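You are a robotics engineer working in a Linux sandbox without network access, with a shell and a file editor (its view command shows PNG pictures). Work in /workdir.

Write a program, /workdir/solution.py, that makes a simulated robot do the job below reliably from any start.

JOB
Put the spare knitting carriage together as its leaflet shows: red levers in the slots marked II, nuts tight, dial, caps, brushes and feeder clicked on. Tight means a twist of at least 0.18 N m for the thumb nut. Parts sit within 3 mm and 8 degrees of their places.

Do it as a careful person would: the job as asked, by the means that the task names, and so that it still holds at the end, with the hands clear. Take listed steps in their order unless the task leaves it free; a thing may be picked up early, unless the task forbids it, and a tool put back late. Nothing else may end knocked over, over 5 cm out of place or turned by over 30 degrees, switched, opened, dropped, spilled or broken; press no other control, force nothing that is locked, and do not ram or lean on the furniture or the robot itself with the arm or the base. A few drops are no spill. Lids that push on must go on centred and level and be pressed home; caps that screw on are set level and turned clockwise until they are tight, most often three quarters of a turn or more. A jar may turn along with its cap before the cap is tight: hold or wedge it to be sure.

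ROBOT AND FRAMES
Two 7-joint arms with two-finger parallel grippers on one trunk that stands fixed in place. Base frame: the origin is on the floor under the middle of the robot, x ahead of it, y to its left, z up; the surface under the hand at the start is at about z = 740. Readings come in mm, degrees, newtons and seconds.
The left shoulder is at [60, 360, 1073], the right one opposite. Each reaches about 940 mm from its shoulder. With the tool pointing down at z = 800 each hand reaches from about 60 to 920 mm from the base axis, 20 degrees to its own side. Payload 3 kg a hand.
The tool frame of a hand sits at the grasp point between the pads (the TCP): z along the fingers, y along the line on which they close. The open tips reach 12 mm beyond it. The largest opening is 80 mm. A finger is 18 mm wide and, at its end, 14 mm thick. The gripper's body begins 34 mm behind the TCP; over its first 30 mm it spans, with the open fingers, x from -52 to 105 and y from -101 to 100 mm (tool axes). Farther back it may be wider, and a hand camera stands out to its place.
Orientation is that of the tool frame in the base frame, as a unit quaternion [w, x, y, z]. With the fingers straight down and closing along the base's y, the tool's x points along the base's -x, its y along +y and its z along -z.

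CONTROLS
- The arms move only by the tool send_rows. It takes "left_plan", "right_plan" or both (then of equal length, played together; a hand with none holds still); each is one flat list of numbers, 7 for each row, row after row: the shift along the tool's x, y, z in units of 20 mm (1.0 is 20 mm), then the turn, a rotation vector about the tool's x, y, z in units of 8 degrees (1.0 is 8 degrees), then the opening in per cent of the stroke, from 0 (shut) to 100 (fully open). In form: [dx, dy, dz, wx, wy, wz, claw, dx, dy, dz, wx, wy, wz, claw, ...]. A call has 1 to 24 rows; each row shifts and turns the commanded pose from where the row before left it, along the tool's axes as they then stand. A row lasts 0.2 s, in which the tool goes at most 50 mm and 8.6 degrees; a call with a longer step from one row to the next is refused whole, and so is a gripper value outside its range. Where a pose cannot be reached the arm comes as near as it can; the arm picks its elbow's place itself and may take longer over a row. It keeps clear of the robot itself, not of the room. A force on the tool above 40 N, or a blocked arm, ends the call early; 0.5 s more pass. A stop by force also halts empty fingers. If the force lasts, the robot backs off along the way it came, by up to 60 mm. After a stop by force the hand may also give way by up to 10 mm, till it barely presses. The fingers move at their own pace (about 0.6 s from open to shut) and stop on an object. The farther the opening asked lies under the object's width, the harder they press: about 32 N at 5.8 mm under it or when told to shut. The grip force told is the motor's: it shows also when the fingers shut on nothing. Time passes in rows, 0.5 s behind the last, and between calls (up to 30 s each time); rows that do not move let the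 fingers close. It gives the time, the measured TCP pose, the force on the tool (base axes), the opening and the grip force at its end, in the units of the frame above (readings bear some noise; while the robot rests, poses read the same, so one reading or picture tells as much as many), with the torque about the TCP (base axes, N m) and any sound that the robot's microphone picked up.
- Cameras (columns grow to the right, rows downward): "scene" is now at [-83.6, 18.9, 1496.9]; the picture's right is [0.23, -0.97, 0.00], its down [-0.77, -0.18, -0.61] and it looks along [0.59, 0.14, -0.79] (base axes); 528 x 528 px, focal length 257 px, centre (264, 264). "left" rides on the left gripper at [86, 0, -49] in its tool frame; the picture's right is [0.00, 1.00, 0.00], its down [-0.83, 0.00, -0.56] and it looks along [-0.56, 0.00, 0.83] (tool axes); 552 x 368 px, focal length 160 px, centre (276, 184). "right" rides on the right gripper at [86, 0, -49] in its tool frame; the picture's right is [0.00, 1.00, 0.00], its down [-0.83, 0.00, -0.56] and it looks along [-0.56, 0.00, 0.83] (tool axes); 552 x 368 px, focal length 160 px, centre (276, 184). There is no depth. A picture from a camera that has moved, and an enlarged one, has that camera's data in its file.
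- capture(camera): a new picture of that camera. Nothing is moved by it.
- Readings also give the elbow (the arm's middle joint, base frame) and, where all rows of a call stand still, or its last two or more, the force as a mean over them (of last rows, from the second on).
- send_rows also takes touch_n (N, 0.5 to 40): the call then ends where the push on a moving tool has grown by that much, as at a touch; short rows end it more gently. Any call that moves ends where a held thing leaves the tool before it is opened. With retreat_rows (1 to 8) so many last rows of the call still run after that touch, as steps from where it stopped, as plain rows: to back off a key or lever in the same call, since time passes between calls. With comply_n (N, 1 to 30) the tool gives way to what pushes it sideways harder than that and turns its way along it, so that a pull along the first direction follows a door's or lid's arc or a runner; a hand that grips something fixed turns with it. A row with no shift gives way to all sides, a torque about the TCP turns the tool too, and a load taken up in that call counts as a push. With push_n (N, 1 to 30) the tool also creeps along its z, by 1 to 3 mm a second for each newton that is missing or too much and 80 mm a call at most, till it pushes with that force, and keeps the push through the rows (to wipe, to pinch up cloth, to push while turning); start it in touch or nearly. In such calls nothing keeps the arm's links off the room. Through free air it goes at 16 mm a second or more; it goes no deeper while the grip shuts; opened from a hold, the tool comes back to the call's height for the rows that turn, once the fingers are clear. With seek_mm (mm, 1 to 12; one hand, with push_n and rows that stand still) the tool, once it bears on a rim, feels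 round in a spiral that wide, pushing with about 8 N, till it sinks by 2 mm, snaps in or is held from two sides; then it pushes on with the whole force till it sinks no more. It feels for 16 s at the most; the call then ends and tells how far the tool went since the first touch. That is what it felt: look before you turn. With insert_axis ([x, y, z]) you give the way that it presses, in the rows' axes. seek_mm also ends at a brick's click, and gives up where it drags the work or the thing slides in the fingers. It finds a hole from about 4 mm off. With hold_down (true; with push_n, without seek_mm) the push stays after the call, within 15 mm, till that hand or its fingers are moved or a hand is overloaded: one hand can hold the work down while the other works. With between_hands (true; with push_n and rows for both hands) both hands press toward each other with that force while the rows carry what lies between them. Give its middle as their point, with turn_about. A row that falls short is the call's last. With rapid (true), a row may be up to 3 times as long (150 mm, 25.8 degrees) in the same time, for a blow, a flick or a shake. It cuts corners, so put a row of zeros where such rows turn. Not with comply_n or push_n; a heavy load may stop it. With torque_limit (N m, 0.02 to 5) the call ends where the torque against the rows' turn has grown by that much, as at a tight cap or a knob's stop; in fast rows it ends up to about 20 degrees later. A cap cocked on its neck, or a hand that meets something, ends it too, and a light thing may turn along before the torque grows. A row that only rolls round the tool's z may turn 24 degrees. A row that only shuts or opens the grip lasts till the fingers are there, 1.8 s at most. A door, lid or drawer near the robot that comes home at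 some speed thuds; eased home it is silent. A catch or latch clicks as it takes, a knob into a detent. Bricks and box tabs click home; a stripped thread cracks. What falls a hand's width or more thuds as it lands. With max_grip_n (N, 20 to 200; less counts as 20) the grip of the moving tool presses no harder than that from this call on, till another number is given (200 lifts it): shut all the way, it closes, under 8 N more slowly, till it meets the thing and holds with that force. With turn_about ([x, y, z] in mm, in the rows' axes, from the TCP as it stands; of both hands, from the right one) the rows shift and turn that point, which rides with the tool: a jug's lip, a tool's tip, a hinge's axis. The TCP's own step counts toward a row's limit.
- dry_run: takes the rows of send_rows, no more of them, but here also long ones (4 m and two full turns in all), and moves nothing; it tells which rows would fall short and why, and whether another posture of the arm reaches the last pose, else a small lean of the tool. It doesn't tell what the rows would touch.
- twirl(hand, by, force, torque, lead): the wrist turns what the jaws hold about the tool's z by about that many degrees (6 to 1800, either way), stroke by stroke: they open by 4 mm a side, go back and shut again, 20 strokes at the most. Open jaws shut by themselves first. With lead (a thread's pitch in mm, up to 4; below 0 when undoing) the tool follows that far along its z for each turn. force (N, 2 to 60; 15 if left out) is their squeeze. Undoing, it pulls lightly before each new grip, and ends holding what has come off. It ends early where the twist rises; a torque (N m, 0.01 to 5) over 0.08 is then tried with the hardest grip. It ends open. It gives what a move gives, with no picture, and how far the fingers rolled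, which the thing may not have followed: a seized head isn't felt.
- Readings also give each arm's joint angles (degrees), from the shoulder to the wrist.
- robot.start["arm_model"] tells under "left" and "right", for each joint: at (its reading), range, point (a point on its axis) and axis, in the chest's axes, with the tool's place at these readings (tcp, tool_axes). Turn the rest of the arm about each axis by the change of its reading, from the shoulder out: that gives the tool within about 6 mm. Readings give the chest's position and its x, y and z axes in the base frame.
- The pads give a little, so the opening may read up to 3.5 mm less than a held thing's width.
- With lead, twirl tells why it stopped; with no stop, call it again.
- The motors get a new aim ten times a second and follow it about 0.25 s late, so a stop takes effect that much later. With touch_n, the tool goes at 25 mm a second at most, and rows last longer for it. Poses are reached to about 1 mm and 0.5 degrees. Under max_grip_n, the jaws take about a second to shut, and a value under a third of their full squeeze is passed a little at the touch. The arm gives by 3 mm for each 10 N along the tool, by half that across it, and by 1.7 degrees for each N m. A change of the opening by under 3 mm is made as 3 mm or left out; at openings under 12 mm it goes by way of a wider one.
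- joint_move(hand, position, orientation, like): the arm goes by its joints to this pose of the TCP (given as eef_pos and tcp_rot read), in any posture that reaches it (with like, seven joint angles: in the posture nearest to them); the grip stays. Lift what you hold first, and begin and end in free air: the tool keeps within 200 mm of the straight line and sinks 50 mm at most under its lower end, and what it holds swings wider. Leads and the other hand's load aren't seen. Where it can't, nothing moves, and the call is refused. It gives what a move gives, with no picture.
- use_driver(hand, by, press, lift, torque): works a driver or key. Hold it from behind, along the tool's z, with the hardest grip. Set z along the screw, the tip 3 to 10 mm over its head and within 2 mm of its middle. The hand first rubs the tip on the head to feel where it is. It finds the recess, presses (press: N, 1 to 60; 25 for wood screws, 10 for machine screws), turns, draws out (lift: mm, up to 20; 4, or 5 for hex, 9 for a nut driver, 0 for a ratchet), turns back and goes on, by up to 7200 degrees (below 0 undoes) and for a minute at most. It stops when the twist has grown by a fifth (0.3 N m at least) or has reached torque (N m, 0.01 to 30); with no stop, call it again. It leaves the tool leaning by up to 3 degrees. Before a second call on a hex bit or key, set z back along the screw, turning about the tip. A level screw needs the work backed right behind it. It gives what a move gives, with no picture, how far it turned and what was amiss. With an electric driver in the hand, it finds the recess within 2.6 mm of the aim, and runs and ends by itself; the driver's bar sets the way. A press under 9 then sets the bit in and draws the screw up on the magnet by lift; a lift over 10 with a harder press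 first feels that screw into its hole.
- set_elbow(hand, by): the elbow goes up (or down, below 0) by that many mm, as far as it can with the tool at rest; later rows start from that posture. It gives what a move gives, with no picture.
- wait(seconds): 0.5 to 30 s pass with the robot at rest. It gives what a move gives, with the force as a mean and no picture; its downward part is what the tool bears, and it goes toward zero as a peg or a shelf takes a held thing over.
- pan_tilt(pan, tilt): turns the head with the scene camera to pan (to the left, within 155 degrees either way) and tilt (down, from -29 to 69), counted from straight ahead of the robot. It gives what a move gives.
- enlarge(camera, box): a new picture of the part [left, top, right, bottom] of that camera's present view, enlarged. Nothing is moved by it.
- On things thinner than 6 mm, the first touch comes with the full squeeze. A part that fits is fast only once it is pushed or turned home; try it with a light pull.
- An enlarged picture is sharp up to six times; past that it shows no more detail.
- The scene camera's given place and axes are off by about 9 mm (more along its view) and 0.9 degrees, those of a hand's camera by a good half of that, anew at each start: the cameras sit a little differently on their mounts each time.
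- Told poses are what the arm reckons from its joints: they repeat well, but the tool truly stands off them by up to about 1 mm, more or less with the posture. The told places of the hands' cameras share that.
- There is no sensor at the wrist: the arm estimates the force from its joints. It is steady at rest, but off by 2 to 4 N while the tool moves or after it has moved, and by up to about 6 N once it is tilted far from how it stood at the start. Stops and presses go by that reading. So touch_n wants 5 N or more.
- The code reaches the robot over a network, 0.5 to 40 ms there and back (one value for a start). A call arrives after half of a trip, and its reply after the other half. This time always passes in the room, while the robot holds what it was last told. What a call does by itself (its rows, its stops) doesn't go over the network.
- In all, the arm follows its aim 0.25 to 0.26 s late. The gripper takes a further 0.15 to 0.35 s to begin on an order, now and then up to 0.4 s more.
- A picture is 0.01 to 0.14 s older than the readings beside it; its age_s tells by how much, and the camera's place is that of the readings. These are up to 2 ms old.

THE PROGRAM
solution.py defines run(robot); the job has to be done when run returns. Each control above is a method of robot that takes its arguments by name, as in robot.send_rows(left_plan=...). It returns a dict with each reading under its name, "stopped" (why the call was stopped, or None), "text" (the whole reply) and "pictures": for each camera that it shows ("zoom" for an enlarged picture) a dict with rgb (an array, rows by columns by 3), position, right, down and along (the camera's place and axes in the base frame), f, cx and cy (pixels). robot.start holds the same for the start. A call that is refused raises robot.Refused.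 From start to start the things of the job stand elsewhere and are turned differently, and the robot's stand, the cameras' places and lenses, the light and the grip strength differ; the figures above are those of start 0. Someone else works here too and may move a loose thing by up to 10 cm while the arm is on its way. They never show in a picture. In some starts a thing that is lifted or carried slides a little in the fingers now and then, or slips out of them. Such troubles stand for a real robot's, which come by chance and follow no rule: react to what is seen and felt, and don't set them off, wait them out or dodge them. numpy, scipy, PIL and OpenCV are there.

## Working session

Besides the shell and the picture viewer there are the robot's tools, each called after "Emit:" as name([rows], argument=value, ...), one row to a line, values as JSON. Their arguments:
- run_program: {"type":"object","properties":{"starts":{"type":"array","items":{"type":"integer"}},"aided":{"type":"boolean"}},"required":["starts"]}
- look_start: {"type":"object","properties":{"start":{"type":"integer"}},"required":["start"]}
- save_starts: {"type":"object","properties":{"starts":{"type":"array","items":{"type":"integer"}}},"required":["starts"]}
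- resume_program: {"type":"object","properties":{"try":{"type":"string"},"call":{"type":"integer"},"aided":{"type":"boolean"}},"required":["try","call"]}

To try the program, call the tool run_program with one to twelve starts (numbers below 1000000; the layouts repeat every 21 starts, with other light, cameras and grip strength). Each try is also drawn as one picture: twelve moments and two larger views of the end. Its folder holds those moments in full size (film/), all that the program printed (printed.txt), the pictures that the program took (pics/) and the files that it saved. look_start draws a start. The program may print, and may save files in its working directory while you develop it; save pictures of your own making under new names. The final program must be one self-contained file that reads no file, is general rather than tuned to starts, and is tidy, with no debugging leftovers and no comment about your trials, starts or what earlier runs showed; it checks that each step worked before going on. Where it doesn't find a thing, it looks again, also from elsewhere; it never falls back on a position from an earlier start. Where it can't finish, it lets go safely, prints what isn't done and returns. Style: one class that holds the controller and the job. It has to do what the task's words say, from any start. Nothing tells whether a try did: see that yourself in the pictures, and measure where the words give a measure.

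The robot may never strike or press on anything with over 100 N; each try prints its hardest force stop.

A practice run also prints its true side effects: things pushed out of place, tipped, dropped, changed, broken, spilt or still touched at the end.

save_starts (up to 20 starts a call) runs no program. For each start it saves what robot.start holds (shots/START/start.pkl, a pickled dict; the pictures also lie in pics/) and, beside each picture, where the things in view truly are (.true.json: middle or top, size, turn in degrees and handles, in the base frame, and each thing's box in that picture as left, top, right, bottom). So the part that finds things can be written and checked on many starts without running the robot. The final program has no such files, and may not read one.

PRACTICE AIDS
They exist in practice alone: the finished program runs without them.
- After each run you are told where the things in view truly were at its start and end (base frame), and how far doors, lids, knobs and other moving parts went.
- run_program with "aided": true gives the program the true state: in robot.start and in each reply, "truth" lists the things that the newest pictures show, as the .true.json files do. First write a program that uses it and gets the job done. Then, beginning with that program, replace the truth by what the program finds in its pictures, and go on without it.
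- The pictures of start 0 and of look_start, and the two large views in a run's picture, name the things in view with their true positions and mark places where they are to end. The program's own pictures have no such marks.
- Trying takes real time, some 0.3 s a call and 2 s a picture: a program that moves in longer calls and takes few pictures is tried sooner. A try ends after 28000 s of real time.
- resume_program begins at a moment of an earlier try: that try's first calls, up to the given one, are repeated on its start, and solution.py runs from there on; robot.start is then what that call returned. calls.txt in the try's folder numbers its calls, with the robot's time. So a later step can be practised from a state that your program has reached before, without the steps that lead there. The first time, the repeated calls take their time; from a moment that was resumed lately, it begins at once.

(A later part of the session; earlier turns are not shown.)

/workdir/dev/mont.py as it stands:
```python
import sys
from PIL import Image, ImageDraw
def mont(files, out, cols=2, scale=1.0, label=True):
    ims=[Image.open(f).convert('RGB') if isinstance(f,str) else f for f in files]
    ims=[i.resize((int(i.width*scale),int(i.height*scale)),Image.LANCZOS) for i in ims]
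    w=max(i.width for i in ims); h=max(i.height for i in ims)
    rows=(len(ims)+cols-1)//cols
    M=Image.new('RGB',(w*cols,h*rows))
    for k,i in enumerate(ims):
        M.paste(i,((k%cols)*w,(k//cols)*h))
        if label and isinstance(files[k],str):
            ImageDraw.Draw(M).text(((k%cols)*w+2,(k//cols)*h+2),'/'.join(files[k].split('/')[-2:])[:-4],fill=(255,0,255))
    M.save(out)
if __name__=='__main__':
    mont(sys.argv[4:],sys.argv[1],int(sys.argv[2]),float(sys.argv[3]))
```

Emit:
run_program(starts=[84,85,86,87,88,89,90,92])

```text
start 84: the program ran to its end; ended at 2223 s after 853 calls; force stops 0; side effects: none; picture: runs/035_start84/film.png
truly, at the start (base frame, mm): raising cam middle [416.0, 254.0, 747.0], turned -22.0 degrees; stitch cam middle [773.0, -198.0, 747.0], turned -87.0 degrees; stitch cam middle [681.0, -240.0, 747.0], turned 146.0 degrees; loose hold lever middle [385.0, 178.0, 756.0], turned 108.0 degrees; loose slip lever middle [481.0, 133.0, 756.0], turned -137.0 degrees; loose hold lever middle [584.0, -265.0, 756.0], turned -127.0 degrees; loose slip lever middle [345.0, -201.0, 756.0], turned 67.0 degrees; carriage cover middle [640.0, 480.0, 759.0], turned 96.0 degrees; dial ring middle [484.0, -67.0, 744.0], turned -177.0 degrees; loose carriage handle middle [836.0, 477.0, 766.0], turned 4.0 degrees; counter tripper middle [653.0, -128.0, 749.0], turned -28.0 degrees; sinker plate middle [366.0, 454.0, 749.0], turned 149.0 degrees; numbered dial middle [840.0, -311.0, 748.0], turned 138.0 degrees; handle cap middle [393.0, -94.0, 748.0], turned 140.0 degrees; handle cap middle [461.0, -233.0, 748.0], turned -3.0 degrees; thumb nut middle [393.0, 86.0, 750.0], turned 41.0 degrees
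truly, at the end (base frame, mm): raising cam middle [694.0, 150.0, 769.0], turned -90.0 degrees; stitch cam middle [634.0, 185.0, 769.0], turned -90.0 degrees; stitch cam middle [633.0, 113.0, 769.0], turned -90.0 degrees; loose hold lever middle [630.0, 238.0, 778.0], turned 90.0 degrees; loose slip lever middle [700.0, 238.0, 778.0], turned 91.0 degrees; loose hold lever middle [630.0, 62.0, 778.0], turned -90.0 degrees; loose slip lever middle [700.0, 62.0, 778.0], turned -90.0 degrees; carriage cover middle [664.0, 149.0, 781.0], turned -90.0 degrees; dial ring middle [639.0, 150.0, 790.0], turned -101.0 degrees; loose carriage handle middle [716.0, 301.0, 760.0], turned -34.0 degrees; counter tripper middle [718.0, 149.0, 795.0], turned -90.0 degrees; sinker plate middle [366.0, 454.0, 749.0], turned 149.0 degrees; numbered dial middle [639.0, 150.0, 803.0], turned 108.0 degrees; handle cap middle [393.0, -94.0, 748.0], turned 140.0 degrees; handle cap middle [461.0, -233.0, 748.0], turned -3.0 degrees; thumb nut middle [393.0, 86.0, 750.0], turned 41.0 degrees
117  196s DROPPED the hold lever slipped out of the fingers [629.20 252.70 832.30]
213  359s DROPPED the slip lever slipped out of the fingers [591.10 113.10 837.00]
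354  702s DROPPED the feeder slipped out of the fingers [550.50 -25.70 794.50]
616 1244s DROPPED the handle slipped out of the fingers [674.20 195.70 902.60]
731 1731s TROUBLE find the handle - a handle was not found
851 2214s TROUBLE find the handle - a handle was not found
853 2222s EXCEPTION Traceback (most recent call last):
  Fil "solution.py", line 2202, in assemble
    checkpoint(self)  #DEV
    ~~~~~~~~~~^^^^^^
  File "solution.py", line 2333, in checkpoint
    raise SystemExit('dev time limit')
SystemExit: dev time limit

start 85: the program ran to its end; ended at 2040 s after 739 calls; force stops 0; side effects: none; picture: runs/035_start85/film.png
truly, at the start (base frame, mm): raising cam middle [546.0, 39.0, 747.0], turned 146.0 degrees; stitch cam middle [442.0, -243.0, 747.0], turned 166.0 degrees; stitch cam middle [455.0, -165.0, 747.0], turned 26.0 degrees; loose hold lever middle [410.0, 60.0, 756.0], turned -37.0 degrees; loose slip lever middle [539.0, -85.0, 756.0], turned -91.0 degrees; loose hold lever middle [479.0, 44.0, 756.0], turned -87.0 degrees; loose slip lever middle [879.0, -38.0, 756.0], turned 170.0 degrees; carriage cover middle [679.0, 599.0, 759.0], turned 93.0 degrees; dial ring middle [385.0, 145.0, 744.0], turned -16.0 degrees; loose carriage handle middle [864.0, 553.0, 766.0], turned -164.0 degrees; counter tripper middle [725.0, 7.0, 749.0], turned 9.0 degrees; sinker plate middle [410.0, 385.0, 747.0], turned -102.0 degrees; numbered dial middle [296.0, -115.0, 748.0], turned -57.0 degrees; handle cap middle [634.0, -11.0, 748.0], turned 103.0 degrees; handle cap middle [538.0, -151.0, 748.0], turned -28.0 degrees; thumb nut middle [766.0, -143.0, 750.0], turned -36.0 degrees
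truly, at the end (base frame, mm): raising cam middle [471.0, 245.0, 748.0], turned -89.0 degrees; stitch cam middle [596.0, 446.0, 748.0], turned -91.0 degrees; stitch cam middle [632.0, 213.0, 769.0], turned -90.0 degrees; loose hold lever middle [629.0, 337.0, 778.0], turned 91.0 degrees; loose slip lever middle [643.0, 223.0, 769.0], turned -6.0 degrees; loose hold lever middle [545.0, 20.0, 756.0], turned -90.0 degrees; loose slip lever middle [879.0, -38.0, 756.0], turned 170.0 degrees; carriage cover middle [679.0, 599.0, 759.0], turned 93.0 degrees; dial ring middle [385.0, 145.0, 744.0], turned -16.0 degrees; loose carriage handle middle [864.0, 553.0, 766.0], turned -164.0 degrees; counter tripper middle [725.0, 7.0, 749.0], turned 9.0 degrees; sinker plate middle [410.0, 385.0, 747.0], turned -102.0 degrees; numbered dial middle [296.0, -115.0, 748.0], turned -57.0 degrees; handle cap middle [634.0, -11.0, 748.0], turned 103.0 degrees; handle cap middle [538.0, -151.0, 748.0], turned -28.0 degrees; thumb nut middle [766.0, -143.0, 750.0], turned -36.0 degrees
 81  157s DROPPED the stitch cam slipped out of the fingers [557.00 52.80 805.90]
171  304s DROPPED the hold lever slipped out of the fingers [630.50 147.60 834.80]
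252  457s DROPPED the slip lever slipped out of the fingers [665.10 261.00 865.50]
739 2040s EXCEPTION Traceback (most recent call last):
  Fil "solution.py", line 2202, in assemble
    checkpoint(self)  #DEV
    ~~~~~~~~~~^^^^^^
  File "solution.py", line 2333, in checkpoint
    raise SystemExit('dev time limit')
SystemExit: dev time limit

start 86: the program ran to its end; ended at 2306 s after 918 calls; force stops 0; side effects: none; picture: runs/035_start86/film.png
truly, at the start (base frame, mm): raising cam middle [475.0, -53.0, 747.0], turned -24.0 degrees; stitch cam middle [387.0, -161.0, 747.0], turned -35.0 degrees; stitch cam middle [562.0, -157.0, 747.0], turned 97.0 degrees; loose hold lever middle [813.0, -10.0, 756.0], turned 86.0 degrees; loose slip lever middle [564.0, -239.0, 756.0], turned -133.0 degrees; loose hold lever middle [886.0, -181.0, 756.0], turned 9.0 degrees; loose slip lever middle [847.0, -404.0, 756.0], turned 142.0 degrees; carriage cover middle [679.0, 444.0, 759.0], turned -86.0 degrees; dial ring middle [637.0, -220.0, 744.0], turned 85.0 degrees; loose carriage handle middle [930.0, 427.0, 766.0], turned 136.0 degrees; counter tripper middle [620.0, -301.0, 749.0], turned 27.0 degrees; sinker plate middle [425.0, 323.0, 753.0], turned 27.0 degrees; numbered dial middle [719.0, -421.0, 748.0], turned -25.0 degrees; handle cap middle [816.0, 175.0, 748.0], turned 96.0 degrees; handle cap middle [399.0, -261.0, 748.0], turned -139.0 degrees; thumb nut middle [511.0, 137.0, 750.0], turned -38.0 degrees
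truly, at the end (base frame, mm): raising cam middle [495.0, 44.0, 748.0], turned -90.0 degrees; stitch cam middle [682.0, 136.0, 769.0], turned -90.0 degrees; stitch cam middle [546.0, 71.0, 748.0], turned -75.0 degrees; loose hold lever middle [679.0, 12.0, 778.0], turned -90.0 degrees; loose slip lever middle [693.0, 127.0, 769.0], turned 7.0 degrees; loose hold lever middle [645.0, 294.0, 756.0], turned 90.0 degrees; loose slip lever middle [847.0, -404.0, 756.0], turned 142.0 degrees; carriage cover middle [679.0, 444.0, 759.0], turned -86.0 degrees; dial ring middle [637.0, -220.0, 744.0], turned 85.0 degrees; loose carriage handle middle [930.0, 427.0, 766.0], turned 136.0 degrees; counter tripper middle [620.0, -301.0, 749.0], turned 27.0 degrees; sinker plate middle [425.0, 323.0, 753.0], turned 27.0 degrees; numbered dial middle [719.0, -421.0, 748.0], turned -25.0 degrees; handle cap middle [816.0, 175.0, 748.0], turned 96.0 degrees; handle cap middle [399.0, -261.0, 748.0], turned -139.0 degrees; thumb nut middle [511.0, 137.0, 750.0], turned -38.0 degrees
 62  124s DROPPED the stitch cam slipped out of the fingers [648.50 114.00 814.30]
169  305s DROPPED the hold lever slipped out of the fingers [658.10 -79.90 797.30]
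293  554s DROPPED the slip lever slipped out of the fingers [739.90 186.80 859.20]
494 1104s DROPPED the stitch cam slipped out of the fingers [625.50 66.90 825.70]
918 2306s EXCEPTION Traceback (most recent call last):
  Fil "solution.py", line 2202, in assemble
    checkpoint(self)  #DEV
    ~~~~~~~~~~^^^^^^
  File "solution.py", line 2333, in checkpoint
    raise SystemExit('dev time limit')
SystemExit: dev time limit

start 87: the program ran to its end; ended at 2832 s after 1395 calls; force stops 0; side effects: none; picture: runs/035_start87/film.png
truly, at the start (base frame, mm): raising cam middle [493.0, -220.0, 747.0], turned -73.0 degrees; stitch cam middle [750.0, -140.0, 747.0], turned 158.0 degrees; stitch cam middle [394.0, -111.0, 747.0], turned 170.0 degrees; loose hold lever middle [609.0, -100.0, 756.0], turned -120.0 degrees; loose slip lever middle [405.0, 61.0, 756.0], turned 99.0 degrees; loose hold lever middle [822.0, -164.0, 756.0], turned -58.0 degrees; loose slip lever middle [403.0, -239.0, 756.0], turned -91.0 degrees; carriage cover middle [675.0, 540.0, 759.0], turned 85.0 degrees; dial ring middle [536.0, -73.0, 744.0], turned 113.0 degrees; loose carriage handle middle [854.0, 479.0, 766.0], turned -8.0 degrees; counter tripper middle [718.0, -227.0, 749.0], turned 99.0 degrees; sinker plate middle [404.0, 445.0, 757.0], turned -58.0 degrees; numbered dial middle [906.0, -192.0, 748.0], turned 80.0 degrees; handle cap middle [708.0, -284.0, 748.0], turned -71.0 degrees; handle cap middle [550.0, -283.0, 748.0], turned 107.0 degrees; thumb nut middle [485.0, 23.0, 750.0], turned -23.0 degrees
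truly, at the end (base frame, mm): raising cam middle [693.0, 151.0, 769.0], turned -90.0 degrees; stitch cam middle [633.0, 114.0, 769.0], turned -90.0 degrees; stitch cam middle [633.0, 187.0, 769.0], turned -90.0 degrees; loose hold lever middle [630.0, 238.0, 778.0], turned 90.0 degrees; loose slip lever middle [699.0, 239.0, 778.0], turned 90.0 degrees; loose hold lever middle [629.0, 63.0, 778.0], turned -90.0 degrees; loose slip lever middle [698.0, 62.0, 778.0], turned -90.0 degrees; carriage cover middle [663.0, 150.0, 781.0], turned -90.0 degrees; dial ring middle [639.0, 151.0, 790.0], turned -151.0 degrees; loose carriage handle middle [675.0, 150.0, 812.0], turned -90.0 degrees; counter tripper middle [716.0, 151.0, 795.0], turned -90.0 degrees; sinker plate middle [555.0, 151.0, 769.0], turned -90.0 degrees; numbered dial middle [639.0, 150.0, 803.0], turned 92.0 degrees; handle cap middle [675.0, 82.0, 802.0], turned -54.0 degrees; handle cap middle [675.0, 218.0, 802.0], turned 136.0 degrees; thumb nut middle [568.0, 194.0, 774.0], turned 150.0 degrees
 83  158s DROPPED the stitch cam slipped out of the fingers [627.90 88.30 819.90]
191  360s DROPPED the hold lever slipped out of the fingers [629.70 45.60 825.70]
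341  678s DROPPED the slip lever slipped out of the fingers [576.10 -76.50 801.30]
374  762s DROPPED the slip lever slipped out of the fingers [510.20 -172.50 805.80]
539 1078s DROPPED the dial slipped out of the fingers [670.60 -26.70 809.10]
620 1221s DROPPED the cap slipped out of the fingers [402.60 -118.70 787.90]
702 1368s DROPPED the sinker plate slipped out of the fingers [508.50 218.70 845.00]
752 1484s DROPPED the nut slipped out of the fingers [552.50 89.60 831.10]
1073 2120s DROPPED the feeder slipped out of the fingers [517.00 42.50 806.20]
1169 2310s DROPPED the brush slipped out of the fingers [490.10 81.70 808.70]
1205 2395s TROUBLE fit a brush - the right hand has no way to [545. 233. 819.]
1227 2434s DROPPED the brush slipped out of the fingers [562.10 105.30 835.70]
1395 2832s EXCEPTION Traceback (most recent call last):
  Fi "solution.py", line 2202, in assemble
    checkpoint(self)  #DEV
    ~~~~~~~~~~^^^^^^
  File "solution.py", line 2333, in checkpoint
    raise SystemExit('dev time limit')
SystemExit: dev time limit

start 88: the program ran to its end; ended at 2095 s after 776 calls; force stops 0; side effects: none; picture: runs/035_start88/film.png
truly, at the start (base frame, mm): raising cam middle [419.0, 127.0, 747.0], turned -114.0 degrees; stitch cam middle [748.0, -204.0, 747.0], turned 124.0 degrees; stitch cam middle [497.0, -132.0, 747.0], turned 25.0 degrees; loose hold lever middle [758.0, 120.0, 756.0], turned 118.0 degrees; loose slip lever middle [687.0, -182.0, 756.0], turned -99.0 degrees; loose hold lever middle [857.0, -243.0, 756.0], turned 35.0 degrees; loose slip lever middle [811.0, -313.0, 756.0], turned -110.0 degrees; carriage cover middle [687.0, 481.0, 759.0], turned -107.0 degrees; dial ring middle [483.0, -20.0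, 744.0], turned -144.0 degrees; loose carriage handle middle [877.0, 498.0, 766.0], turned -107.0 degrees; counter tripper middle [608.0, -63.0, 749.0], turned -165.0 degrees; sinker plate middle [368.0, 350.0, 749.0], turned 90.0 degrees; numbered dial middle [887.0, -117.0, 748.0], turned -11.0 degrees; handle cap middle [583.0, -12.0, 748.0], turned 37.0 degrees; handle cap middle [486.0, 62.0, 748.0], turned -45.0 degrees; thumb nut middle [755.0, 195.0, 750.0], turned 139.0 degrees
truly, at the end (base frame, mm): raising cam middle [693.0, 150.0, 769.0], turned -90.0 degrees; stitch cam middle [633.0, 187.0, 769.0], turned -91.0 degrees; stitch cam middle [633.0, 115.0, 769.0], turned -90.0 degrees; loose hold lever middle [614.0, 4.0, 745.0], turned -140.0 degrees; loose slip lever middle [687.0, -182.0, 756.0], turned -99.0 degrees; loose hold lever middle [629.0, 238.0, 778.0], turned 90.0 degrees; loose slip lever middle [811.0, -313.0, 756.0], turned -110.0 degrees; carriage cover middle [687.0, 481.0, 759.0], turned -107.0 degrees; dial ring middle [484.0, -20.0, 744.0], turned -143.0 degrees; loose carriage handle middle [877.0, 498.0, 766.0], turned -107.0 degrees; counter tripper middle [608.0, -132.0, 749.0], turned -163.0 degrees; sinker plate middle [368.0, 350.0, 749.0], turned 90.0 degrees; numbered dial middle [887.0, -117.0, 748.0], turned -11.0 degrees; handle cap middle [583.0, -12.0, 748.0], turned 37.0 degrees; handle cap middle [486.0, 62.0, 748.0], turned -45.0 degrees; thumb nut middle [752.0, 214.0, 752.0], turned -119.0 degrees
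 61  117s DROPPED the nut slipped out of the fingers [725.30 266.10 814.60]
 93  180s DROPPED the stitch cam slipped out of the fingers [431.30 19.80 787.40]
128  242s DROPPED the stitch cam slipped out of the fingers [698.00 -35.30 821.30]
272  492s DROPPED the hold lever slipped out of the fingers [640.60 23.50 827.10]
379  760s TROUBLE fit a hold lever - the fingers did not close well on the hold lever
589 1479s DROPPED the tripper slipped out of the fingers [593.60 -97.40 795.80]
678 1775s TROUBLE clear away the cap - the fingers did not close well on the hold lever
776 2095s EXCEPTION Traceback (most recent call last):
  Fil "solution.py", line 2202, in assemble
    checkpoint(self)  #DEV
    ~~~~~~~~~~^^^^^^
  File "solution.py", line 2333, in checkpoint
    raise SystemExit('dev time limit')
SystemExit: dev time limit

start 89: the program ran to its end; ended at 2293 s after 1004 calls; force stops 0; side effects: none; picture: runs/035_start89/film.png
truly, at the start (base frame, mm): raising cam middle [575.0, -184.0, 747.0], turned 102.0 degrees; stitch cam middle [665.0, -207.0, 747.0], turned 13.0 degrees; stitch cam middle [725.0, -29.0, 747.0], turned -179.0 degrees; loose hold lever middle [483.0, -27.0, 756.0], turned -143.0 degrees; loose slip lever middle [627.0, -309.0, 756.0], turned 76.0 degrees; loose hold lever middle [842.0, -152.0, 756.0], turned -162.0 degrees; loose slip lever middle [626.0, -124.0, 756.0], turned 104.0 degrees; carriage cover middle [564.0, 545.0, 759.0], turned -105.0 degrees; dial ring middle [332.0, 45.0, 744.0], turned -71.0 degrees; loose carriage handle middle [748.0, 481.0, 766.0], turned -104.0 degrees; counter tripper middle [475.0, 123.0, 749.0], turned -122.0 degrees; sinker plate middle [345.0, 272.0, 747.0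], turned 40.0 degrees; numbered dial middle [490.0, -99.0, 748.0], turned -157.0 degrees; handle cap middle [694.0, -90.0, 748.0], turned -174.0 degrees; handle cap middle [581.0, -275.0, 748.0], turned -136.0 degrees; thumb nut middle [754.0, 73.0, 750.0], turned 61.0 degrees
truly, at the end (base frame, mm): raising cam middle [693.0, 150.0, 769.0], turned -90.0 degrees; stitch cam middle [633.0, 115.0, 769.0], turned 90.0 degrees; stitch cam middle [633.0, 186.0, 769.0], turned -91.0 degrees; loose hold lever middle [631.0, 238.0, 778.0], turned 89.0 degrees; loose slip lever middle [700.0, 63.0, 778.0], turned -90.0 degrees; loose hold lever middle [630.0, 62.0, 778.0], turned -90.0 degrees; loose slip lever middle [699.0, 238.0, 778.0], turned 91.0 degrees; carriage cover middle [663.0, 151.0, 781.0], turned -90.0 degrees; dial ring middle [639.0, 150.0, 790.0], turned 6.0 degrees; loose carriage handle middle [676.0, 151.0, 812.0], turned -90.0 degrees; counter tripper middle [715.0, 150.0, 795.0], turned -90.0 degrees; sinker plate middle [345.0, 272.0, 747.0], turned 40.0 degrees; numbered dial middle [640.0, 150.0, 803.0], turned -82.0 degrees; handle cap middle [676.0, 218.0, 802.0], turned -153.0 degrees; handle cap middle [680.0, 48.0, 770.0], turned -116.0 degrees; thumb nut middle [574.0, -59.0, 750.0], turned 58.0 degrees
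 98  197s DROPPED the stitch cam slipped out of the fingers [542.50 -21.20 829.70]
133  270s DROPPED the stitch cam slipped out of the fingers [568.30 135.90 825.30]
324  573s DROPPED the cover slipped out of the fingers [673.30 159.60 889.00]
558 1070s DROPPED the handle slipped out of the fingers [731.30 406.80 826.70]
615 1216s DROPPED the handle slipped out of the fingers [744.00 489.60 791.70]
692 1388s DROPPED the cap slipped out of the fingers [665.80 214.90 853.20]
756 1492s DROPPED the cap slipped out of the fingers [676.00 82.50 845.00]
1004 2293s EXCEPTION Traceback (most recent call last):
  Fi "solution.py", line 2202, in assemble
    checkpoint(self)  #DEV
    ~~~~~~~~~~^^^^^^
  File "solution.py", line 2333, in checkpoint
    raise SystemExit('dev time limit')
SystemExit: dev time limit

start 90: the program ran to its end; ended at 2537 s after 1284 calls; force stops 0; side effects: none; picture: runs/035_start90/film.png
truly, at the start (base frame, mm): raising cam middle [423.0, 174.0, 747.0], turned -57.0 degrees; stitch cam middle [487.0, 36.0, 747.0], turned -65.0 degrees; stitch cam middle [472.0, -42.0, 747.0], turned 141.0 degrees; loose hold lever middle [619.0, -133.0, 756.0], turned -160.0 degrees; loose slip lever middle [545.0, -36.0, 756.0], turned 69.0 degrees; loose hold lever middle [442.0, 107.0, 756.0], turned -164.0 degrees; loose slip lever middle [563.0, 80.0, 756.0], turned -165.0 degrees; carriage cover middle [682.0, 557.0, 759.0], turned -72.0 degrees; dial ring middle [650.0, 27.0, 744.0], turned -75.0 degrees; loose carriage handle middle [841.0, 644.0, 766.0], turned -65.0 degrees; counter tripper middle [690.0, -179.0, 749.0], turned 76.0 degrees; sinker plate middle [423.0, 369.0, 747.0], turned 75.0 degrees; numbered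 dial middle [322.0, 31.0, 748.0], turned 59.0 degrees; handle cap middle [744.0, 0.0, 748.0], turned 106.0 degrees; handle cap middle [567.0, -158.0, 748.0], turned -20.0 degrees; thumb nut middle [624.0, -182.0, 750.0], turned -161.0 degrees
truly, at the end (base frame, mm): raising cam middle [694.0, 250.0, 769.0], turned 90.0 degrees; stitch cam middle [633.0, 285.0, 769.0], turned -91.0 degrees; stitch cam middle [633.0, 213.0, 769.0], turned -90.0 degrees; loose hold lever middle [630.0, 162.0, 778.0], turned -90.0 degrees; loose slip lever middle [699.0, 337.0, 778.0], turned 90.0 degrees; loose hold lever middle [630.0, 337.0, 778.0], turned 90.0 degrees; loose slip lever middle [699.0, 161.0, 778.0], turned -90.0 degrees; carriage cover middle [663.0, 249.0, 781.0], turned -90.0 degrees; dial ring middle [639.0, 250.0, 790.0], turned 1.0 degrees; loose carriage handle middle [674.0, 249.0, 812.0], turned -90.0 degrees; counter tripper middle [716.0, 249.0, 795.0], turned -90.0 degrees; sinker plate middle [556.0, 249.0, 769.0], turned -90.0 degrees; numbered dial middle [639.0, 250.0, 803.0], turned -95.0 degrees; handle cap middle [675.0, 182.0, 802.0], turned 136.0 degrees; handle cap middle [675.0, 318.0, 802.0], turned 14.0 degrees; thumb nut middle [568.0, 293.0, 774.0], turned -143.0 degrees
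 97  169s DROPPED the raising cam slipped out of the fingers [599.50 223.10 834.80]
213  355s DROPPED the slip lever slipped out of the fingers [643.10 119.90 859.60]
367  660s DROPPED the cover slipped out of the fingers [679.50 334.20 880.30]
523 1029s DROPPED the dial slipped out of the fingers [639.20 249.70 847.70]
625 1243s DROPPED the handle slipped out of the fingers [685.50 441.20 886.60]
979 1850s DROPPED the feeder slipped out of the fingers [690.40 20.60 788.10]
1036 1948s DROPPED the brush slipped out of the fingers [519.50 291.10 825.60]
1070 2026s DROPPED the brush slipped out of the fingers [588.90 157.10 840.60]
1284 2537s EXCEPTION Traceback (most recent call last):
  Fi "solution.py", line 2202, in assemble
    checkpoint(self)  #DEV
    ~~~~~~~~~~^^^^^^
  File "solution.py", line 2333, in checkpoint
    raise SystemExit('dev time limit')
SystemExit: dev time limit

start 92: the program ran to its end; ended at 2345 s after 1232 calls; force stops 1, the hardest at 40 N; side effects: none; picture: runs/035_start92/film.png
truly, at the start (base frame, mm): raising cam middle [563.0, -108.0, 747.0], turned 53.0 degrees; stitch cam middle [580.0, -42.0, 747.0], turned 12.0 degrees; stitch cam middle [460.0, -85.0, 747.0], turned -163.0 degrees; loose hold lever middle [486.0, -351.0, 756.0], turned -82.0 degrees; loose slip lever middle [766.0, 168.0, 756.0], turned 87.0 degrees; loose hold lever middle [770.0, -196.0, 756.0], turned -111.0 degrees; loose slip lever middle [744.0, -355.0, 756.0], turned 120.0 degrees; carriage cover middle [621.0, 432.0, 759.0], turned -70.0 degrees; dial ring middle [490.0, -174.0, 744.0], turned 1.0 degrees; loose carriage handle middle [863.0, 492.0, 766.0], turned 90.0 degrees; counter tripper middle [691.0, -34.0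, 749.0], turned 2.0 degrees; sinker plate middle [386.0, 339.0, 755.0], turned 29.0 degrees; numbered dial middle [665.0, -332.0, 748.0], turned 128.0 degrees; handle cap middle [713.0, -197.0, 748.0], turned -84.0 degrees; handle cap middle [645.0, -98.0, 748.0], turned -109.0 degrees; thumb nut middle [772.0, -284.0, 750.0], turned 32.0 degrees
truly, at the end (base frame, mm): raising cam middle [693.0, 149.0, 769.0], turned -90.0 degrees; stitch cam middle [632.0, 114.0, 769.0], turned -90.0 degrees; stitch cam middle [633.0, 186.0, 769.0], turned -90.0 degrees; loose hold lever middle [629.0, 62.0, 778.0], turned -90.0 degrees; loose slip lever middle [699.0, 237.0, 778.0], turned 90.0 degrees; loose hold lever middle [629.0, 237.0, 778.0], turned 90.0 degrees; loose slip lever middle [698.0, 61.0, 778.0], turned -90.0 degrees; carriage cover middle [662.0, 149.0, 781.0], turned -90.0 degrees; dial ring middle [639.0, 149.0, 790.0], turned 75.0 degrees; loose carriage handle middle [674.0, 150.0, 812.0], turned 90.0 degrees; counter tripper middle [715.0, 149.0, 795.0], turned -90.0 degrees; sinker plate middle [555.0, 149.0, 769.0], turned -90.0 degrees; numbered dial middle [639.0, 149.0, 803.0], turned -167.0 degrees; handle cap middle [675.0, 217.0, 802.0], turned -115.0 degrees; handle cap middle [675.0, 81.0, 802.0], turned 8.0 degrees; thumb nut middle [568.0, 192.0, 774.0], turned 74.0 degrees
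158  278s DROPPED the hold lever slipped out of the fingers [607.20 -19.80 830.00]
303  498s DROPPED the dial slipped out of the fingers [647.70 -33.80 823.20]
410  697s DROPPED the cap slipped out of the fingers [555.40 156.70 838.90]
764 1426s TROUBLE fit a nut - the right hand has no way to [569. 193. 825.]
769 1432s DROPPED the nut slipped out of the fingers [703.00 -235.60 792.90]
1040 1960s DROPPED the feeder slipped out of the fingers [488.70 62.40 813.60]
1163 2217s DROPPED the brush slipped out of the fingers [550.90 63.80 831.00]
The carriage is put together.
```

```bash
cd /workdir; cp -r src dev/src_v9; grep -h "END real" runs/035_*/notes.txt runs/034_*/notes.txt runs/032_*/notes.txt; for s in 85 86; do echo == $s; grep -E "MOVE|INJECT|TROUBLE|LOCATED|PUSH|LOST|bad grasp|MAKE ROOM" runs/035_start$s/notes.txt | sed -n '/INJECT slip/,$p' | cut -c1-175 | head -34; done
```

```text
853 2222s END real 5237.36 cpu 1517.87
739 2040s END real 4831.64 cpu 1199.31
918 2306s END real 4832.53 cpu 1150.72
1395 2832s END real 4772.22 cpu 878.48
776 2095s END real 4769.37 cpu 1159.79
1004 2293s END real 4803.49 cpu 1100.87
1284 2537s END real 4844.79 cpu 894.44
1232 2345s END real 3884.71 cpu 673.56
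1368 3297s END real 4810.66 cpu 1478.02
1245 2866s END real 4767.77 cpu 1626.69
1134 2124s END real 3264.80 cpu 581.86
1203 3082s END real 4895.71 cpu 1687.02
1102 1987s END real 2852.80 cpu 430.62
1516 3024s END real 4644.03 cpu 1006.42
1244 2407s END real 3778.72 cpu 722.38
1332 2568s END real 4000.43 cpu 814.78
661 1097s END real 1340.72 cpu 147.23
696 1196s END real 1513.58 cpu 193.57
705 1206s END real 1503.55 cpu 189.87
697 1173s END real 1427.91 cpu 153.15
712 1250s END real 1657.44 cpu 212.16
822 1376s END real 1715.33 cpu 201.11
707 1220s END real 1582.06 cpu 209.74
704 1192s END real 1468.33 cpu 161.46
== 85
250  454s INJECT slip lever at [13.71 -26.00 94.39] pitch -0.35
268  486s LOCATED slip lever 0.82 tilt 91.70 yaw -73.85 [672.20 205.51 770.98]
268  486s PUSH slip lever left located True cost 176.25 [715.43 191.03 786.24] [-22.74 12.60 0.00] up [0.28 -0.96 -0.03]
291  546s LOCATED slip lever 0.87 tilt 89.94 yaw -103.25 [659.67 219.61 768.92]
291  546s PUSH slip lever left located True cost 193.58 [701.07 205.41 782.19] [-22.99 12.36 0.00] up [-0.23 -0.97 0.00]
315  619s LOCATED slip lever 0.83 tilt 92.83 yaw -96.79 [642.74 223.47 768.95]
315  619s MAKE ROOM for slip lever by raising cam 14.07 fitted
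329  670s LOCATED slip lever 0.84 tilt 92.72 yaw -96.78 [642.62 223.43 768.86]
329  670s MOVE 4 raising cam fetch left cost 31.71 [0.00 0.00 0.00 8.00 5.00] from [692.36 250.51 761.91] to [470.00 245.00 739.91] tilts 0.02 0.00
342  705s PUSH slip lever left located True cost 197.39 [678.87 251.08 782.64] [-20.54 -16.18 0.00] up [-0.12 -0.99 -0.05]
365  750s LOCATED slip lever 0.78 tilt 90.95 yaw -97.18 [642.75 222.98 769.17]
365  750s PUSH slip lever left located True cost 208.06 [682.09 241.30 781.88] [-24.00 -10.10 0.00] up [-0.12 -0.99 -0.02]
388  834s LOCATED slip lever 0.83 tilt 91.08 yaw -96.76 [642.47 223.36 769.03]
388  834s PUSH slip lever left located True cost 218.40 [685.25 239.45 781.77] [-23.93 -10.28 0.00] up [-0.12 -0.99 -0.02]
388  834s MAKE ROOM for slip lever by stitch cam 25.89 fitted
404  903s LOCATED slip lever 0.82 tilt 90.59 yaw -96.80 [642.47 223.35 769.04]
404  903s MOVE 3 stitch cam fetch left cost 26.74 [0.00 0.00 0.00 8.00 0.00] from [632.15 285.77 761.92] to [595.00 445.00 739.91] tilts 0.01 0.00
417  961s PUSH slip lever left located True cost 218.35 [685.24 239.43 781.66] [-23.91 -10.25 0.00] up [-0.12 -0.99 -0.01]
440 1010s LOCATED slip lever 0.83 tilt 93.03 yaw -95.97 [642.47 223.79 769.08]
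440 1010s PUSH slip lever left located True cost 254.84 [683.61 243.72 782.97] [-23.86 -10.64 0.00] up [-0.10 -0.99 -0.05]
463 1092s LOCATED slip lever 0.84 tilt 92.98 yaw -95.94 [642.43 223.88 769.14]
463 1092s PUSH slip lever left located True cost 268.76 [680.62 249.18 782.39] [-20.31 -16.49 0.00] up [-0.10 -0.99 -0.05]
463 1092s MAKE ROOM for slip lever by hold lever 28.54 fitted
477 1158s LOCATED slip lever 0.81 tilt 92.66 yaw -95.83 [642.22 223.78 769.17]
477 1158s MOVE 2 hold lever fetch right cost 16.07 [0 0 0] from [629.72 162.16 761.89] to [545.00 20.00 739.91] tilts 0.01 0.00
492 1206s PUSH slip lever left located True cost 267.67 [680.36 249.14 782.35] [-20.26 -16.50 0.00] up [-0.10 -0.99 -0.05]
515 1257s LOCATED slip lever 0.78 tilt 92.09 yaw -95.33 [642.52 223.49 768.85]
515 1257s PUSH slip lever left located True cost 317.83 [678.04 252.04 782.52] [-20.09 -16.65 0.00] up [-0.09 -0.99 -0.04]
536 1320s LOCATED slip lever 0.82 tilt 92.14 yaw -95.57 [642.27 222.77 768.72]
536 1320s PUSH slip lever left located True cost 350.27 [680.26 248.33 781.74] [-20.16 -16.58 0.00] up [-0.10 -0.99 -0.04]
557 1383s LOCATED slip lever 0.80 tilt 89.97 yaw -96.15 [642.43 222.41 769.06]
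557 1383s PUSH slip lever left located True cost 364.89 [683.48 242.43 782.07] [-23.78 -10.51 0.00] up [-0.11 -0.99 0.00]
580 1454s LOCATED slip lever 0.82 tilt 93.04 yaw -96.07 [642.50 222.75 769.08]
580 1454s PUSH slip lever left located True cost 262.87 [681.58 241.67 782.33] [-23.87 -10.59 0.00] up [-0.11 -0.99 -0.05]
== 86
291  551s INJECT slip lever at [36.97 51.21 97.11] pitch 3.51
310  588s LOCATED slip lever 0.77 tilt 91.29 yaw -71.18 [715.36 134.39 769.04]
310  588s PUSH slip lever left located True cost 171.36 [756.07 142.42 782.84] [-24.79 -8.43 0.00] up [-0.32 0.95 -0.02]
333  643s LOCATED slip lever 0.76 tilt 90.77 yaw -75.70 [695.70 129.96 769.23]
333  643s PUSH slip lever left located True cost 203.52 [735.81 152.75 781.86] [-18.61 -18.16 0.00] up [-0.25 0.97 -0.01]
356  711s LOCATED slip lever 0.77 tilt 90.27 yaw -85.38 [692.74 125.43 768.90]
356  711s MAKE ROOM for slip lever by stitch cam 4.53 fitted
374  766s LOCATED slip lever 0.77 tilt 90.70 yaw -85.26 [692.97 125.45 768.85]
374  766s MAKE ROOM for stitch cam by slip lever 4.75 
388  810s LOCATED stitch cam 0.96 tilt 0.46 yaw -0.04 [682.49 136.81 769.77]
388  810s MAKE ROOM for slip lever by raising cam 13.92 fitted
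402  848s LOCATED slip lever 0.76 tilt 90.28 yaw -85.19 [692.91 125.62 768.76]
402  848s MOVE 3 raising cam fetch left cost 33.31 [0.00 0.00 0.00 8.00 0.00] from [742.24 100.29 762.17] to [495.00 45.00 740.19] tilts 0.02 0.00
415  893s PUSH slip lever left located True cost 199.80 [720.04 91.34 781.96] [-14.85 21.36 0.00] up [-0.08 1.00 -0.00]
441  951s LOCATED slip lever 0.75 tilt 90.93 yaw -84.63 [692.54 126.93 768.79]
441  951s PUSH slip lever left located True cost 202.18 [733.37 106.42 782.14] [-23.66 10.85 0.00] up [-0.09 1.00 -0.02]
466 1017s LOCATED slip lever 0.75 tilt 90.73 yaw -85.33 [692.19 126.49 769.06]
466 1017s PUSH slip lever left located True cost 202.69 [727.29 97.40 782.28] [-19.87 16.87 0.00] up [-0.08 1.00 -0.01]
466 1017s MAKE ROOM for slip lever by stitch cam 25.79 fitted
480 1062s LOCATED slip lever 0.77 tilt 90.69 yaw -85.41 [692.22 126.41 769.05]
480 1062s MOVE 2 stitch cam fetch right cost 26.22 [0.00 0.00 0.00 8.00 0.00] from [682.04 64.52 762.19] to [545.00 70.00 740.19] tilts 0.02 0.00
492 1101s INJECT stitch cam at [-37.57 -34.57 55.90] pitch -2.08
513 1147s LOCATED stitch cam 0.99 tilt 0.83 yaw 16.42 [645.92 67.21 770.03]
513 1147s MOVE 2 stitch cam fetch right cost 23.30 [0 0 0] from [646.03 67.21 762.53] to [545.00 70.00 740.19] tilts 0.83 0.00
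529 1183s PUSH slip lever left located True cost 202.67 [727.28 97.30 782.32] [-19.83 16.88 0.00] up [-0.08 1.00 -0.01]
570 1286s LOCATED slip lever 0.76 tilt 90.26 yaw -84.78 [692.67 126.86 768.85]
570 1286s PUSH slip lever left located True cost 234.32 [733.40 106.19 781.93] [-23.62 10.90 0.00] up [-0.09 1.00 -0.00]
592 1354s LOCATED slip lever 0.74 tilt 90.33 yaw -84.48 [692.52 126.93 768.84]
592 1354s PUSH slip lever left located True cost 209.75 [731.28 107.44 781.44] [-23.66 10.77 0.00] up [-0.10 1.00 -0.01]
592 1354s MAKE ROOM for slip lever by hold lever 28.76 fitted
628 1467s LOCATED slip lever 0.75 tilt 89.58 yaw -84.70 [692.51 126.92 769.47]
628 1467s MOVE 1 hold lever fetch left cost 16.61 [0 0 0] from [678.74 188.23 762.21] to [645.00 295.00 740.19] tilts 0.03 0.00
641 1507s PUSH slip lever left located True cost 247.93 [730.22 101.04 781.93] [-20.00 16.61 0.00] up [-0.09 1.00 0.01]
662 1556s LOCATED slip lever 0.74 tilt 90.54 yaw -84.38 [692.64 126.91 768.99]
```

```bash
cd /workdir; python3 dev/mont.py /tmp/m.jpg 3 0.95 runs/035_start85/f268.jpg runs/035_start85/f291.jpg runs/035_start85/f315.jpg runs/035_start86/f310.jpg runs/035_start86/f333.jpg runs/035_start86/f356.jpg;  for s in 88 89; do echo == $s; grep -E "MOVE|INJECT|TROUBLE|LOCATED|PUSH|LOST|bad grasp|MAKE ROOM" runs/035_start$s/notes.txt | awk -v n=$([ $s = 88 ] && echo 268 || echo 750) '$1>=n' | cut -c1-175 | head -30; done
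```

```text
== 88
270  488s INJECT hold lever at [8.55 -136.67 63.98] pitch 10.92
342  651s LOCATED hold lever 0.72 tilt 90.15 yaw 124.11 [615.85 -2.55 748.37]
342  651s PUSH hold lever left located True cost 180.35 [589.69 -38.47 762.02] [17.02 19.65 0.00] up [-0.56 0.83 -0.00]
367  728s LOCATED hold lever 0.66 tilt 97.36 yaw -96.42 [611.91 -6.17 763.88]
367  728s MOVE 4 hold lever fetch left cost 76.20 [0.00 0.00 -7.56 91.56 56.49 14.00] from [621.95 -18.45 765.93] to [705.23 -92.12 765.65] tilts 97.36 97.56
376  756s bad grasp None [-0.22 0.70 0.74]
379  760s TROUBLE fit a hold lever - the fingers did not close well on the hold lever
434  920s LOCATED hold lever 0.72 tilt 94.23 yaw 131.78 [626.95 3.68 754.04]
434  920s PUSH hold lever right located True cost 160.10 [644.55 -37.79 767.59] [-5.42 30.25 0.00] up [-0.64 0.76 -0.07]
467 1031s LOCATED hold lever 0.69 tilt 90.91 yaw 134.05 [623.45 -0.09 749.08]
467 1031s PUSH hold lever left located True cost 189.73 [629.36 -43.76 762.94] [-6.26 25.24 0.00] up [-0.69 0.72 -0.02]
467 1031s MAKE ROOM for hold lever by cap 9.76 
485 1105s LOCATED hold lever 0.67 tilt 93.93 yaw 137.23 [620.46 -2.37 759.69]
485 1105s PUSH hold lever right located True cost 47.07 [592.43 24.62 785.47] [47.62 -29.43 -0.00] up [-0.68 0.73 -0.07]
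511 1188s LOCATED hold lever 0.73 tilt 97.35 yaw 135.16 [623.60 0.02 754.43]
511 1188s PUSH hold lever left located True cost 170.22 [581.66 -16.52 773.66] [55.58 12.36 0.00] up [-0.67 0.73 -0.13]
559 1356s LOCATED hold lever 0.71 tilt 93.07 yaw 134.25 [623.62 -0.00 751.57]
559 1356s PUSH hold lever left located True cost 181.84 [637.82 -46.28 768.53] [0.94 36.01 0.00] up [-0.69 0.72 -0.05]
559 1356s MAKE ROOM for hold lever by tripper 18.87 
577 1429s LOCATED hold lever 0.75 tilt 96.83 yaw 134.84 [623.79 0.02 753.23]
577 1429s MOVE 4 tripper fetch left cost 16.14 [0 0 0] from [605.22 -54.75 740.79] to [592.99 -97.26 740.79] tilts 0.00 0.00
587 1476s INJECT tripper at [-38.91 -233.23 31.54] pitch -14.93
610 1530s LOCATED tripper 1.03 tilt 0.25 yaw -73.14 [607.80 -131.06 749.79]
610 1530s PUSH hold lever right located True cost 174.52 [599.16 -34.45 765.75] [19.05 17.69 0.00] up [-0.68 0.73 -0.12]
637 1615s LOCATED hold lever 0.73 tilt 88.35 yaw 134.42 [624.21 0.94 749.47]
637 1615s PUSH hold lever right located True cost 183.60 [598.59 -32.12 763.51] [18.50 18.27 0.00] up [-0.70 0.71 0.03]
666 1719s LOCATED hold lever 0.68 tilt 97.78 yaw 48.69 [615.90 -10.48 763.62]
666 1719s MOVE 4 hold lever fetch left cost 74.90 [28.00 28.00 8.05 92.05 59.36 14.00] from [604.52 0.55 765.79] to [604.36 -52.50 765.89] tilts 97.78 98.05
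675 1770s bad grasp None [0.58 0.09 0.17]
678 1775s TROUBLE clear away the cap - the fingers did not close well on the hold lever
== 89
754 1488s INJECT cap at [25.85 -104.92 76.39] pitch -6.05
776 1531s LOCATED cap 1.01 tilt 0.19 yaw 28.69 [667.62 42.32 769.57]
776 1531s MOVE 13 cap fetch right cost 43.74 [15.00 0.00 0.00 7.50 5.00] from [667.64 42.33 761.57] to [695.00 -80.00 739.82] tilts 0.19 0.00
781 1551s PUSH cap left located True cost 181.20 [642.23 30.72 783.53] [23.35 11.44 0.00] up [-0.00 -0.00 1.00]
806 1606s LOCATED cap 0.75 tilt 0.45 yaw -168.11 [680.28 48.61 770.19]
820 1655s LOCATED cap 0.74 tilt 1.14 yaw 39.13 [680.42 48.54 770.16]
836 1702s LOCATED cap 0.75 tilt 0.26 yaw 123.19 [680.37 48.68 769.77]
850 1758s LOCATED cap 0.74 tilt 0.27 yaw -54.78 [680.31 48.54 769.68]
866 1805s LOCATED cap 0.76 tilt 0.20 yaw 147.71 [680.40 48.64 770.15]
880 1862s LOCATED cap 0.75 tilt 1.95 yaw 27.20 [680.46 48.58 769.81]
896 1909s LOCATED cap 0.76 tilt 1.13 yaw 17.18 [680.50 48.57 769.78]
912 1970s LOCATED cap 0.76 tilt 0.48 yaw -1.31 [680.49 48.67 769.72]
926 2026s LOCATED cap 0.75 tilt 0.44 yaw -137.53 [680.30 48.60 770.05]
942 2073s LOCATED cap 0.75 tilt 1.03 yaw -143.12 [680.38 48.54 769.83]
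956 2129s LOCATED cap 0.75 tilt 0.52 yaw 131.47 [680.38 48.59 769.76]
972 2175s LOCATED cap 0.75 tilt 0.55 yaw 114.27 [680.45 48.50 769.63]
986 2227s LOCATED cap 0.76 tilt 0.89 yaw -137.18 [680.41 48.77 769.90]
1002 2265s LOCATED cap 0.75 tilt 0.28 yaw 137.18 [680.41 48.70 770.04]
```

View /tmp/m.jpg

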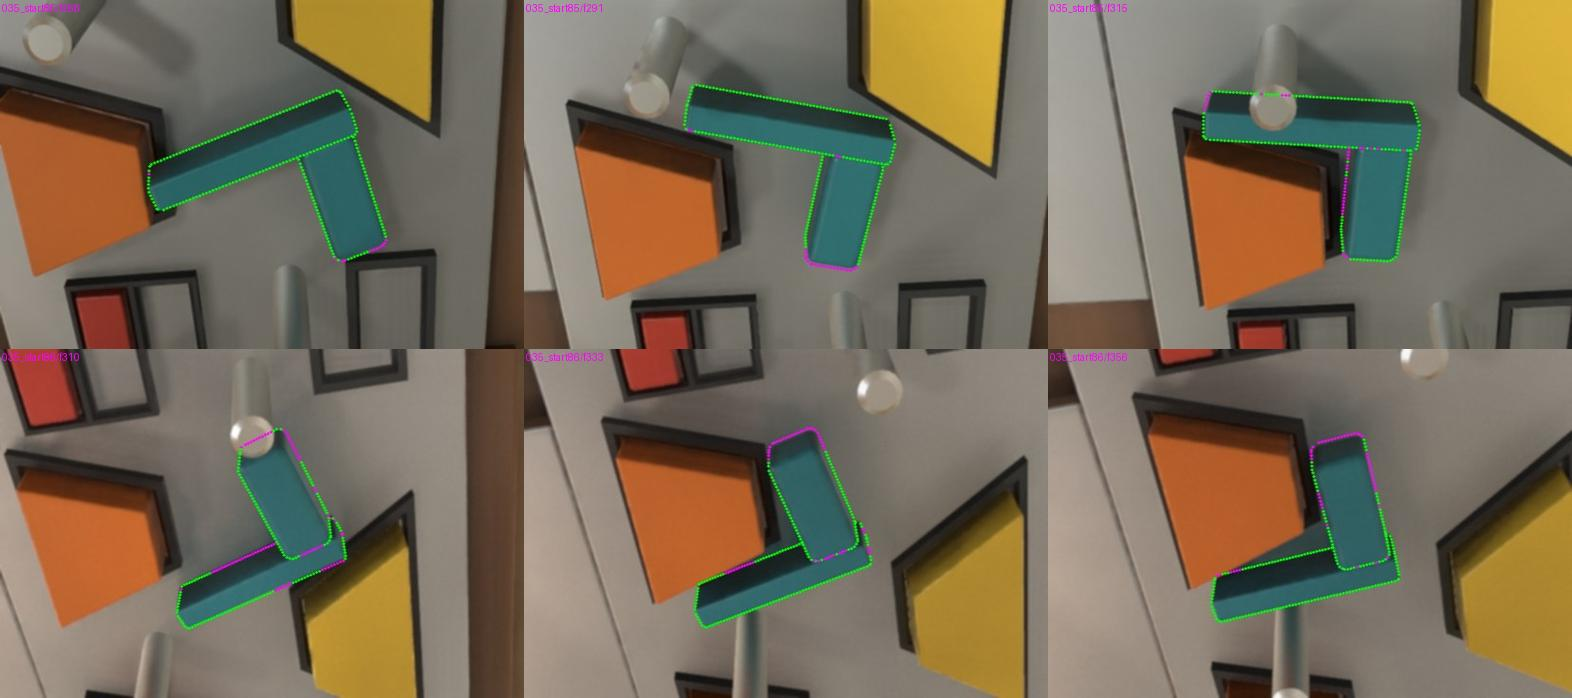

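```bash
cd /workdir; grep -E "leads|LOCATED|LOST|INJECT" runs/035_start88/notes.txt | awk '$1>=268 && $1<=370' | cut -c1-230; grep -E "leads|LOCATED|LOST|INJECT" runs/035_start84/notes.txt | awk '$1>=600 && $1<=740' | cut -c1-260; ls runs/035_start84 | grep -E "^f6[2-5]" | tr '\n' ' '; python3 dev/mont.py /tmp/m.jpg 3 0.95 runs/035_start88/f342.jpg runs/035_start88/f367.jpg runs/035_start88/f434.jpg $(ls runs/035_start84/f6[2-6]*.jpg | sed -n '1p;7p;13p;16p;19p;22p')
```

```text
270  488s INJECT hold lever at [8.55 -136.67 63.98] pitch 10.92
281  496s leads hold lever [[0.68 88.57 617.71 -2.96 746.46] [0.68 8.16 608.51 -16.30 755.66] [0.60 30.12 627.58 -19.75 733.34] [0.41 10.54 599.91 -3.82 744.70]]
288  517s leads hold lever [[0.64 91.06 615.91 -2.99 747.87] [0.55 30.02 607.05 -11.71 762.09]]
293  529s leads hold lever [[0.62 90.93 615.93 -2.86 747.84] [0.61 91.14 615.98 -2.85 747.65]]
303  568s leads hold lever [[0.77 104.21 628.06 -2.56 775.90] [0.56 89.58 612.38 -8.26 735.24] [0.46 89.63 606.51 -11.84 753.59] [0.34 36.05 636.40 -0.82 768.04]]
309  588s leads hold lever [[0.38 17.11 621.72 -8.64 758.67]]
318  599s leads hold lever [[0.65 86.06 619.96 -4.36 737.62] [0.60 106.73 607.18 -16.27 757.87] [0.49 21.78 621.22 -10.42 755.83] [0.37 15.55 627.69 -15.09 737.92]]
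333  627s leads hold lever [[0.69 97.09 619.68 -0.92 738.20] [0.58 92.27 603.39 -10.11 752.88] [0.57 94.46 623.80 -17.28 760.91]]
337  640s leads hold lever [[0.73 95.80 615.89 -2.85 747.53] [0.72 93.47 603.14 -10.40 761.68]]
342  651s leads hold lever [[0.72 90.20 615.85 -2.55 747.92] [0.65 93.66 603.07 -10.47 761.81]]
342  651s LOCATED hold lever 0.72 tilt 90.15 yaw 124.11 [615.85 -2.55 748.37]
360  706s leads hold lever [[0.84 96.30 611.81 -6.76 760.96] [0.69 87.29 630.38 5.72 739.73] [0.61 85.79 633.97 -7.48 775.12] [0.38 28.41 631.06 -2.76 752.34]]
363  719s leads hold lever [[0.75 96.58 611.82 -6.49 762.19]]
367  728s leads hold lever [[0.57 105.52 610.33 -4.74 762.59]]
367  728s LOCATED hold lever 0.66 tilt 97.36 yaw -96.42 [611.91 -6.17 763.88]
614 1241s INJECT handle at [33.50 71.81 134.98] pitch -6.02
627 1250s leads handle [[0.42 14.05 684.91 202.64 809.77] [0.36 102.95 717.54 303.18 763.36] [0.28 11.96 612.28 200.34 794.09] [0.24 7.32 593.44 165.36 774.14] [0.20 12.02 707.52 292.53 777.75] [0.01 93.19 788.97 215.57 753.32]]
636 1296s leads handle [[0.49 97.64 714.40 298.88 775.03] [0.37 97.80 717.60 306.33 767.48] [0.18 100.78 698.92 204.70 784.84] [0.08 13.16 697.47 275.46 770.41] [0.02 0.47 752.96 239.97 772.00] [0.01 5.33 765.86 263.92 731.73]]
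640 1347s leads handle [[0.40 97.93 717.22 305.02 768.66]]
649 1352s leads handle [[0.48 89.27 698.20 175.78 800.84] [0.39 91.58 614.66 196.06 811.77] [0.26 110.28 714.55 299.74 755.12] [0.22 18.94 716.31 207.08 786.20] [0.20 16.36 621.20 195.23 803.17] [0.14 4.73 670.08 269.19 767.30]]
652 1399s leads handle [[0.10 8.65 709.16 190.59 783.83]]
661 1407s leads handle [[0.54 109.78 716.95 303.64 763.21] [0.44 97.86 713.01 300.22 774.20] [0.43 97.67 711.46 300.17 775.02] [0.31 106.50 687.93 208.93 796.84] [0.09 12.37 752.70 88.53 755.45] [0.06 103.09 797.82 215.21 746.52]]
718 1632s leads handle [[0.37 97.68 718.12 304.14 769.61] [0.29 83.31 715.38 109.56 797.62] [0.21 14.30 606.00 230.53 763.24] [0.18 5.45 636.35 208.30 814.14] [0.17 9.82 705.36 193.99 777.99] [0.07 108.35 726.29 304.66 746.54]]
727 1681s leads handle [[0.48 97.80 712.89 299.89 773.52] [0.42 105.00 716.63 300.17 768.65] [0.36 96.06 564.12 173.78 777.74] [0.10 13.42 763.35 278.88 745.67] [0.07 3.13 676.90 262.56 781.77] [0.05 7.21 620.55 224.05 763.14]]
731 1731s leads handle [[0.37 97.31 713.29 302.87 771.23]]
731 1731s LOST handle [674.15 194.46 883.20]
740 1738s leads handle [[0.44 109.31 709.90 300.17 774.22] [0.38 106.83 712.81 299.68 772.87] [0.29 6.14 718.18 292.96 768.07] [0.26 13.08 687.03 204.70 806.28] [0.18 8.46 594.61 179.00 765.42] [0.02 1.20 794.97 221.10 750.83]]
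f622.jpg f623.jpg f624.jpg f625.jpg f626.jpg f627.jpg f631.jpg f632.jpg f633.jpg f634.jpg f635.jpg f636.jpg f640.jpg f644.jpg f645.jpg f646.jpg f647.jpg f648.jpg f649.jpg f652.jpg f656.jpg f657.jpg f658.jpg f659.jpg 
```

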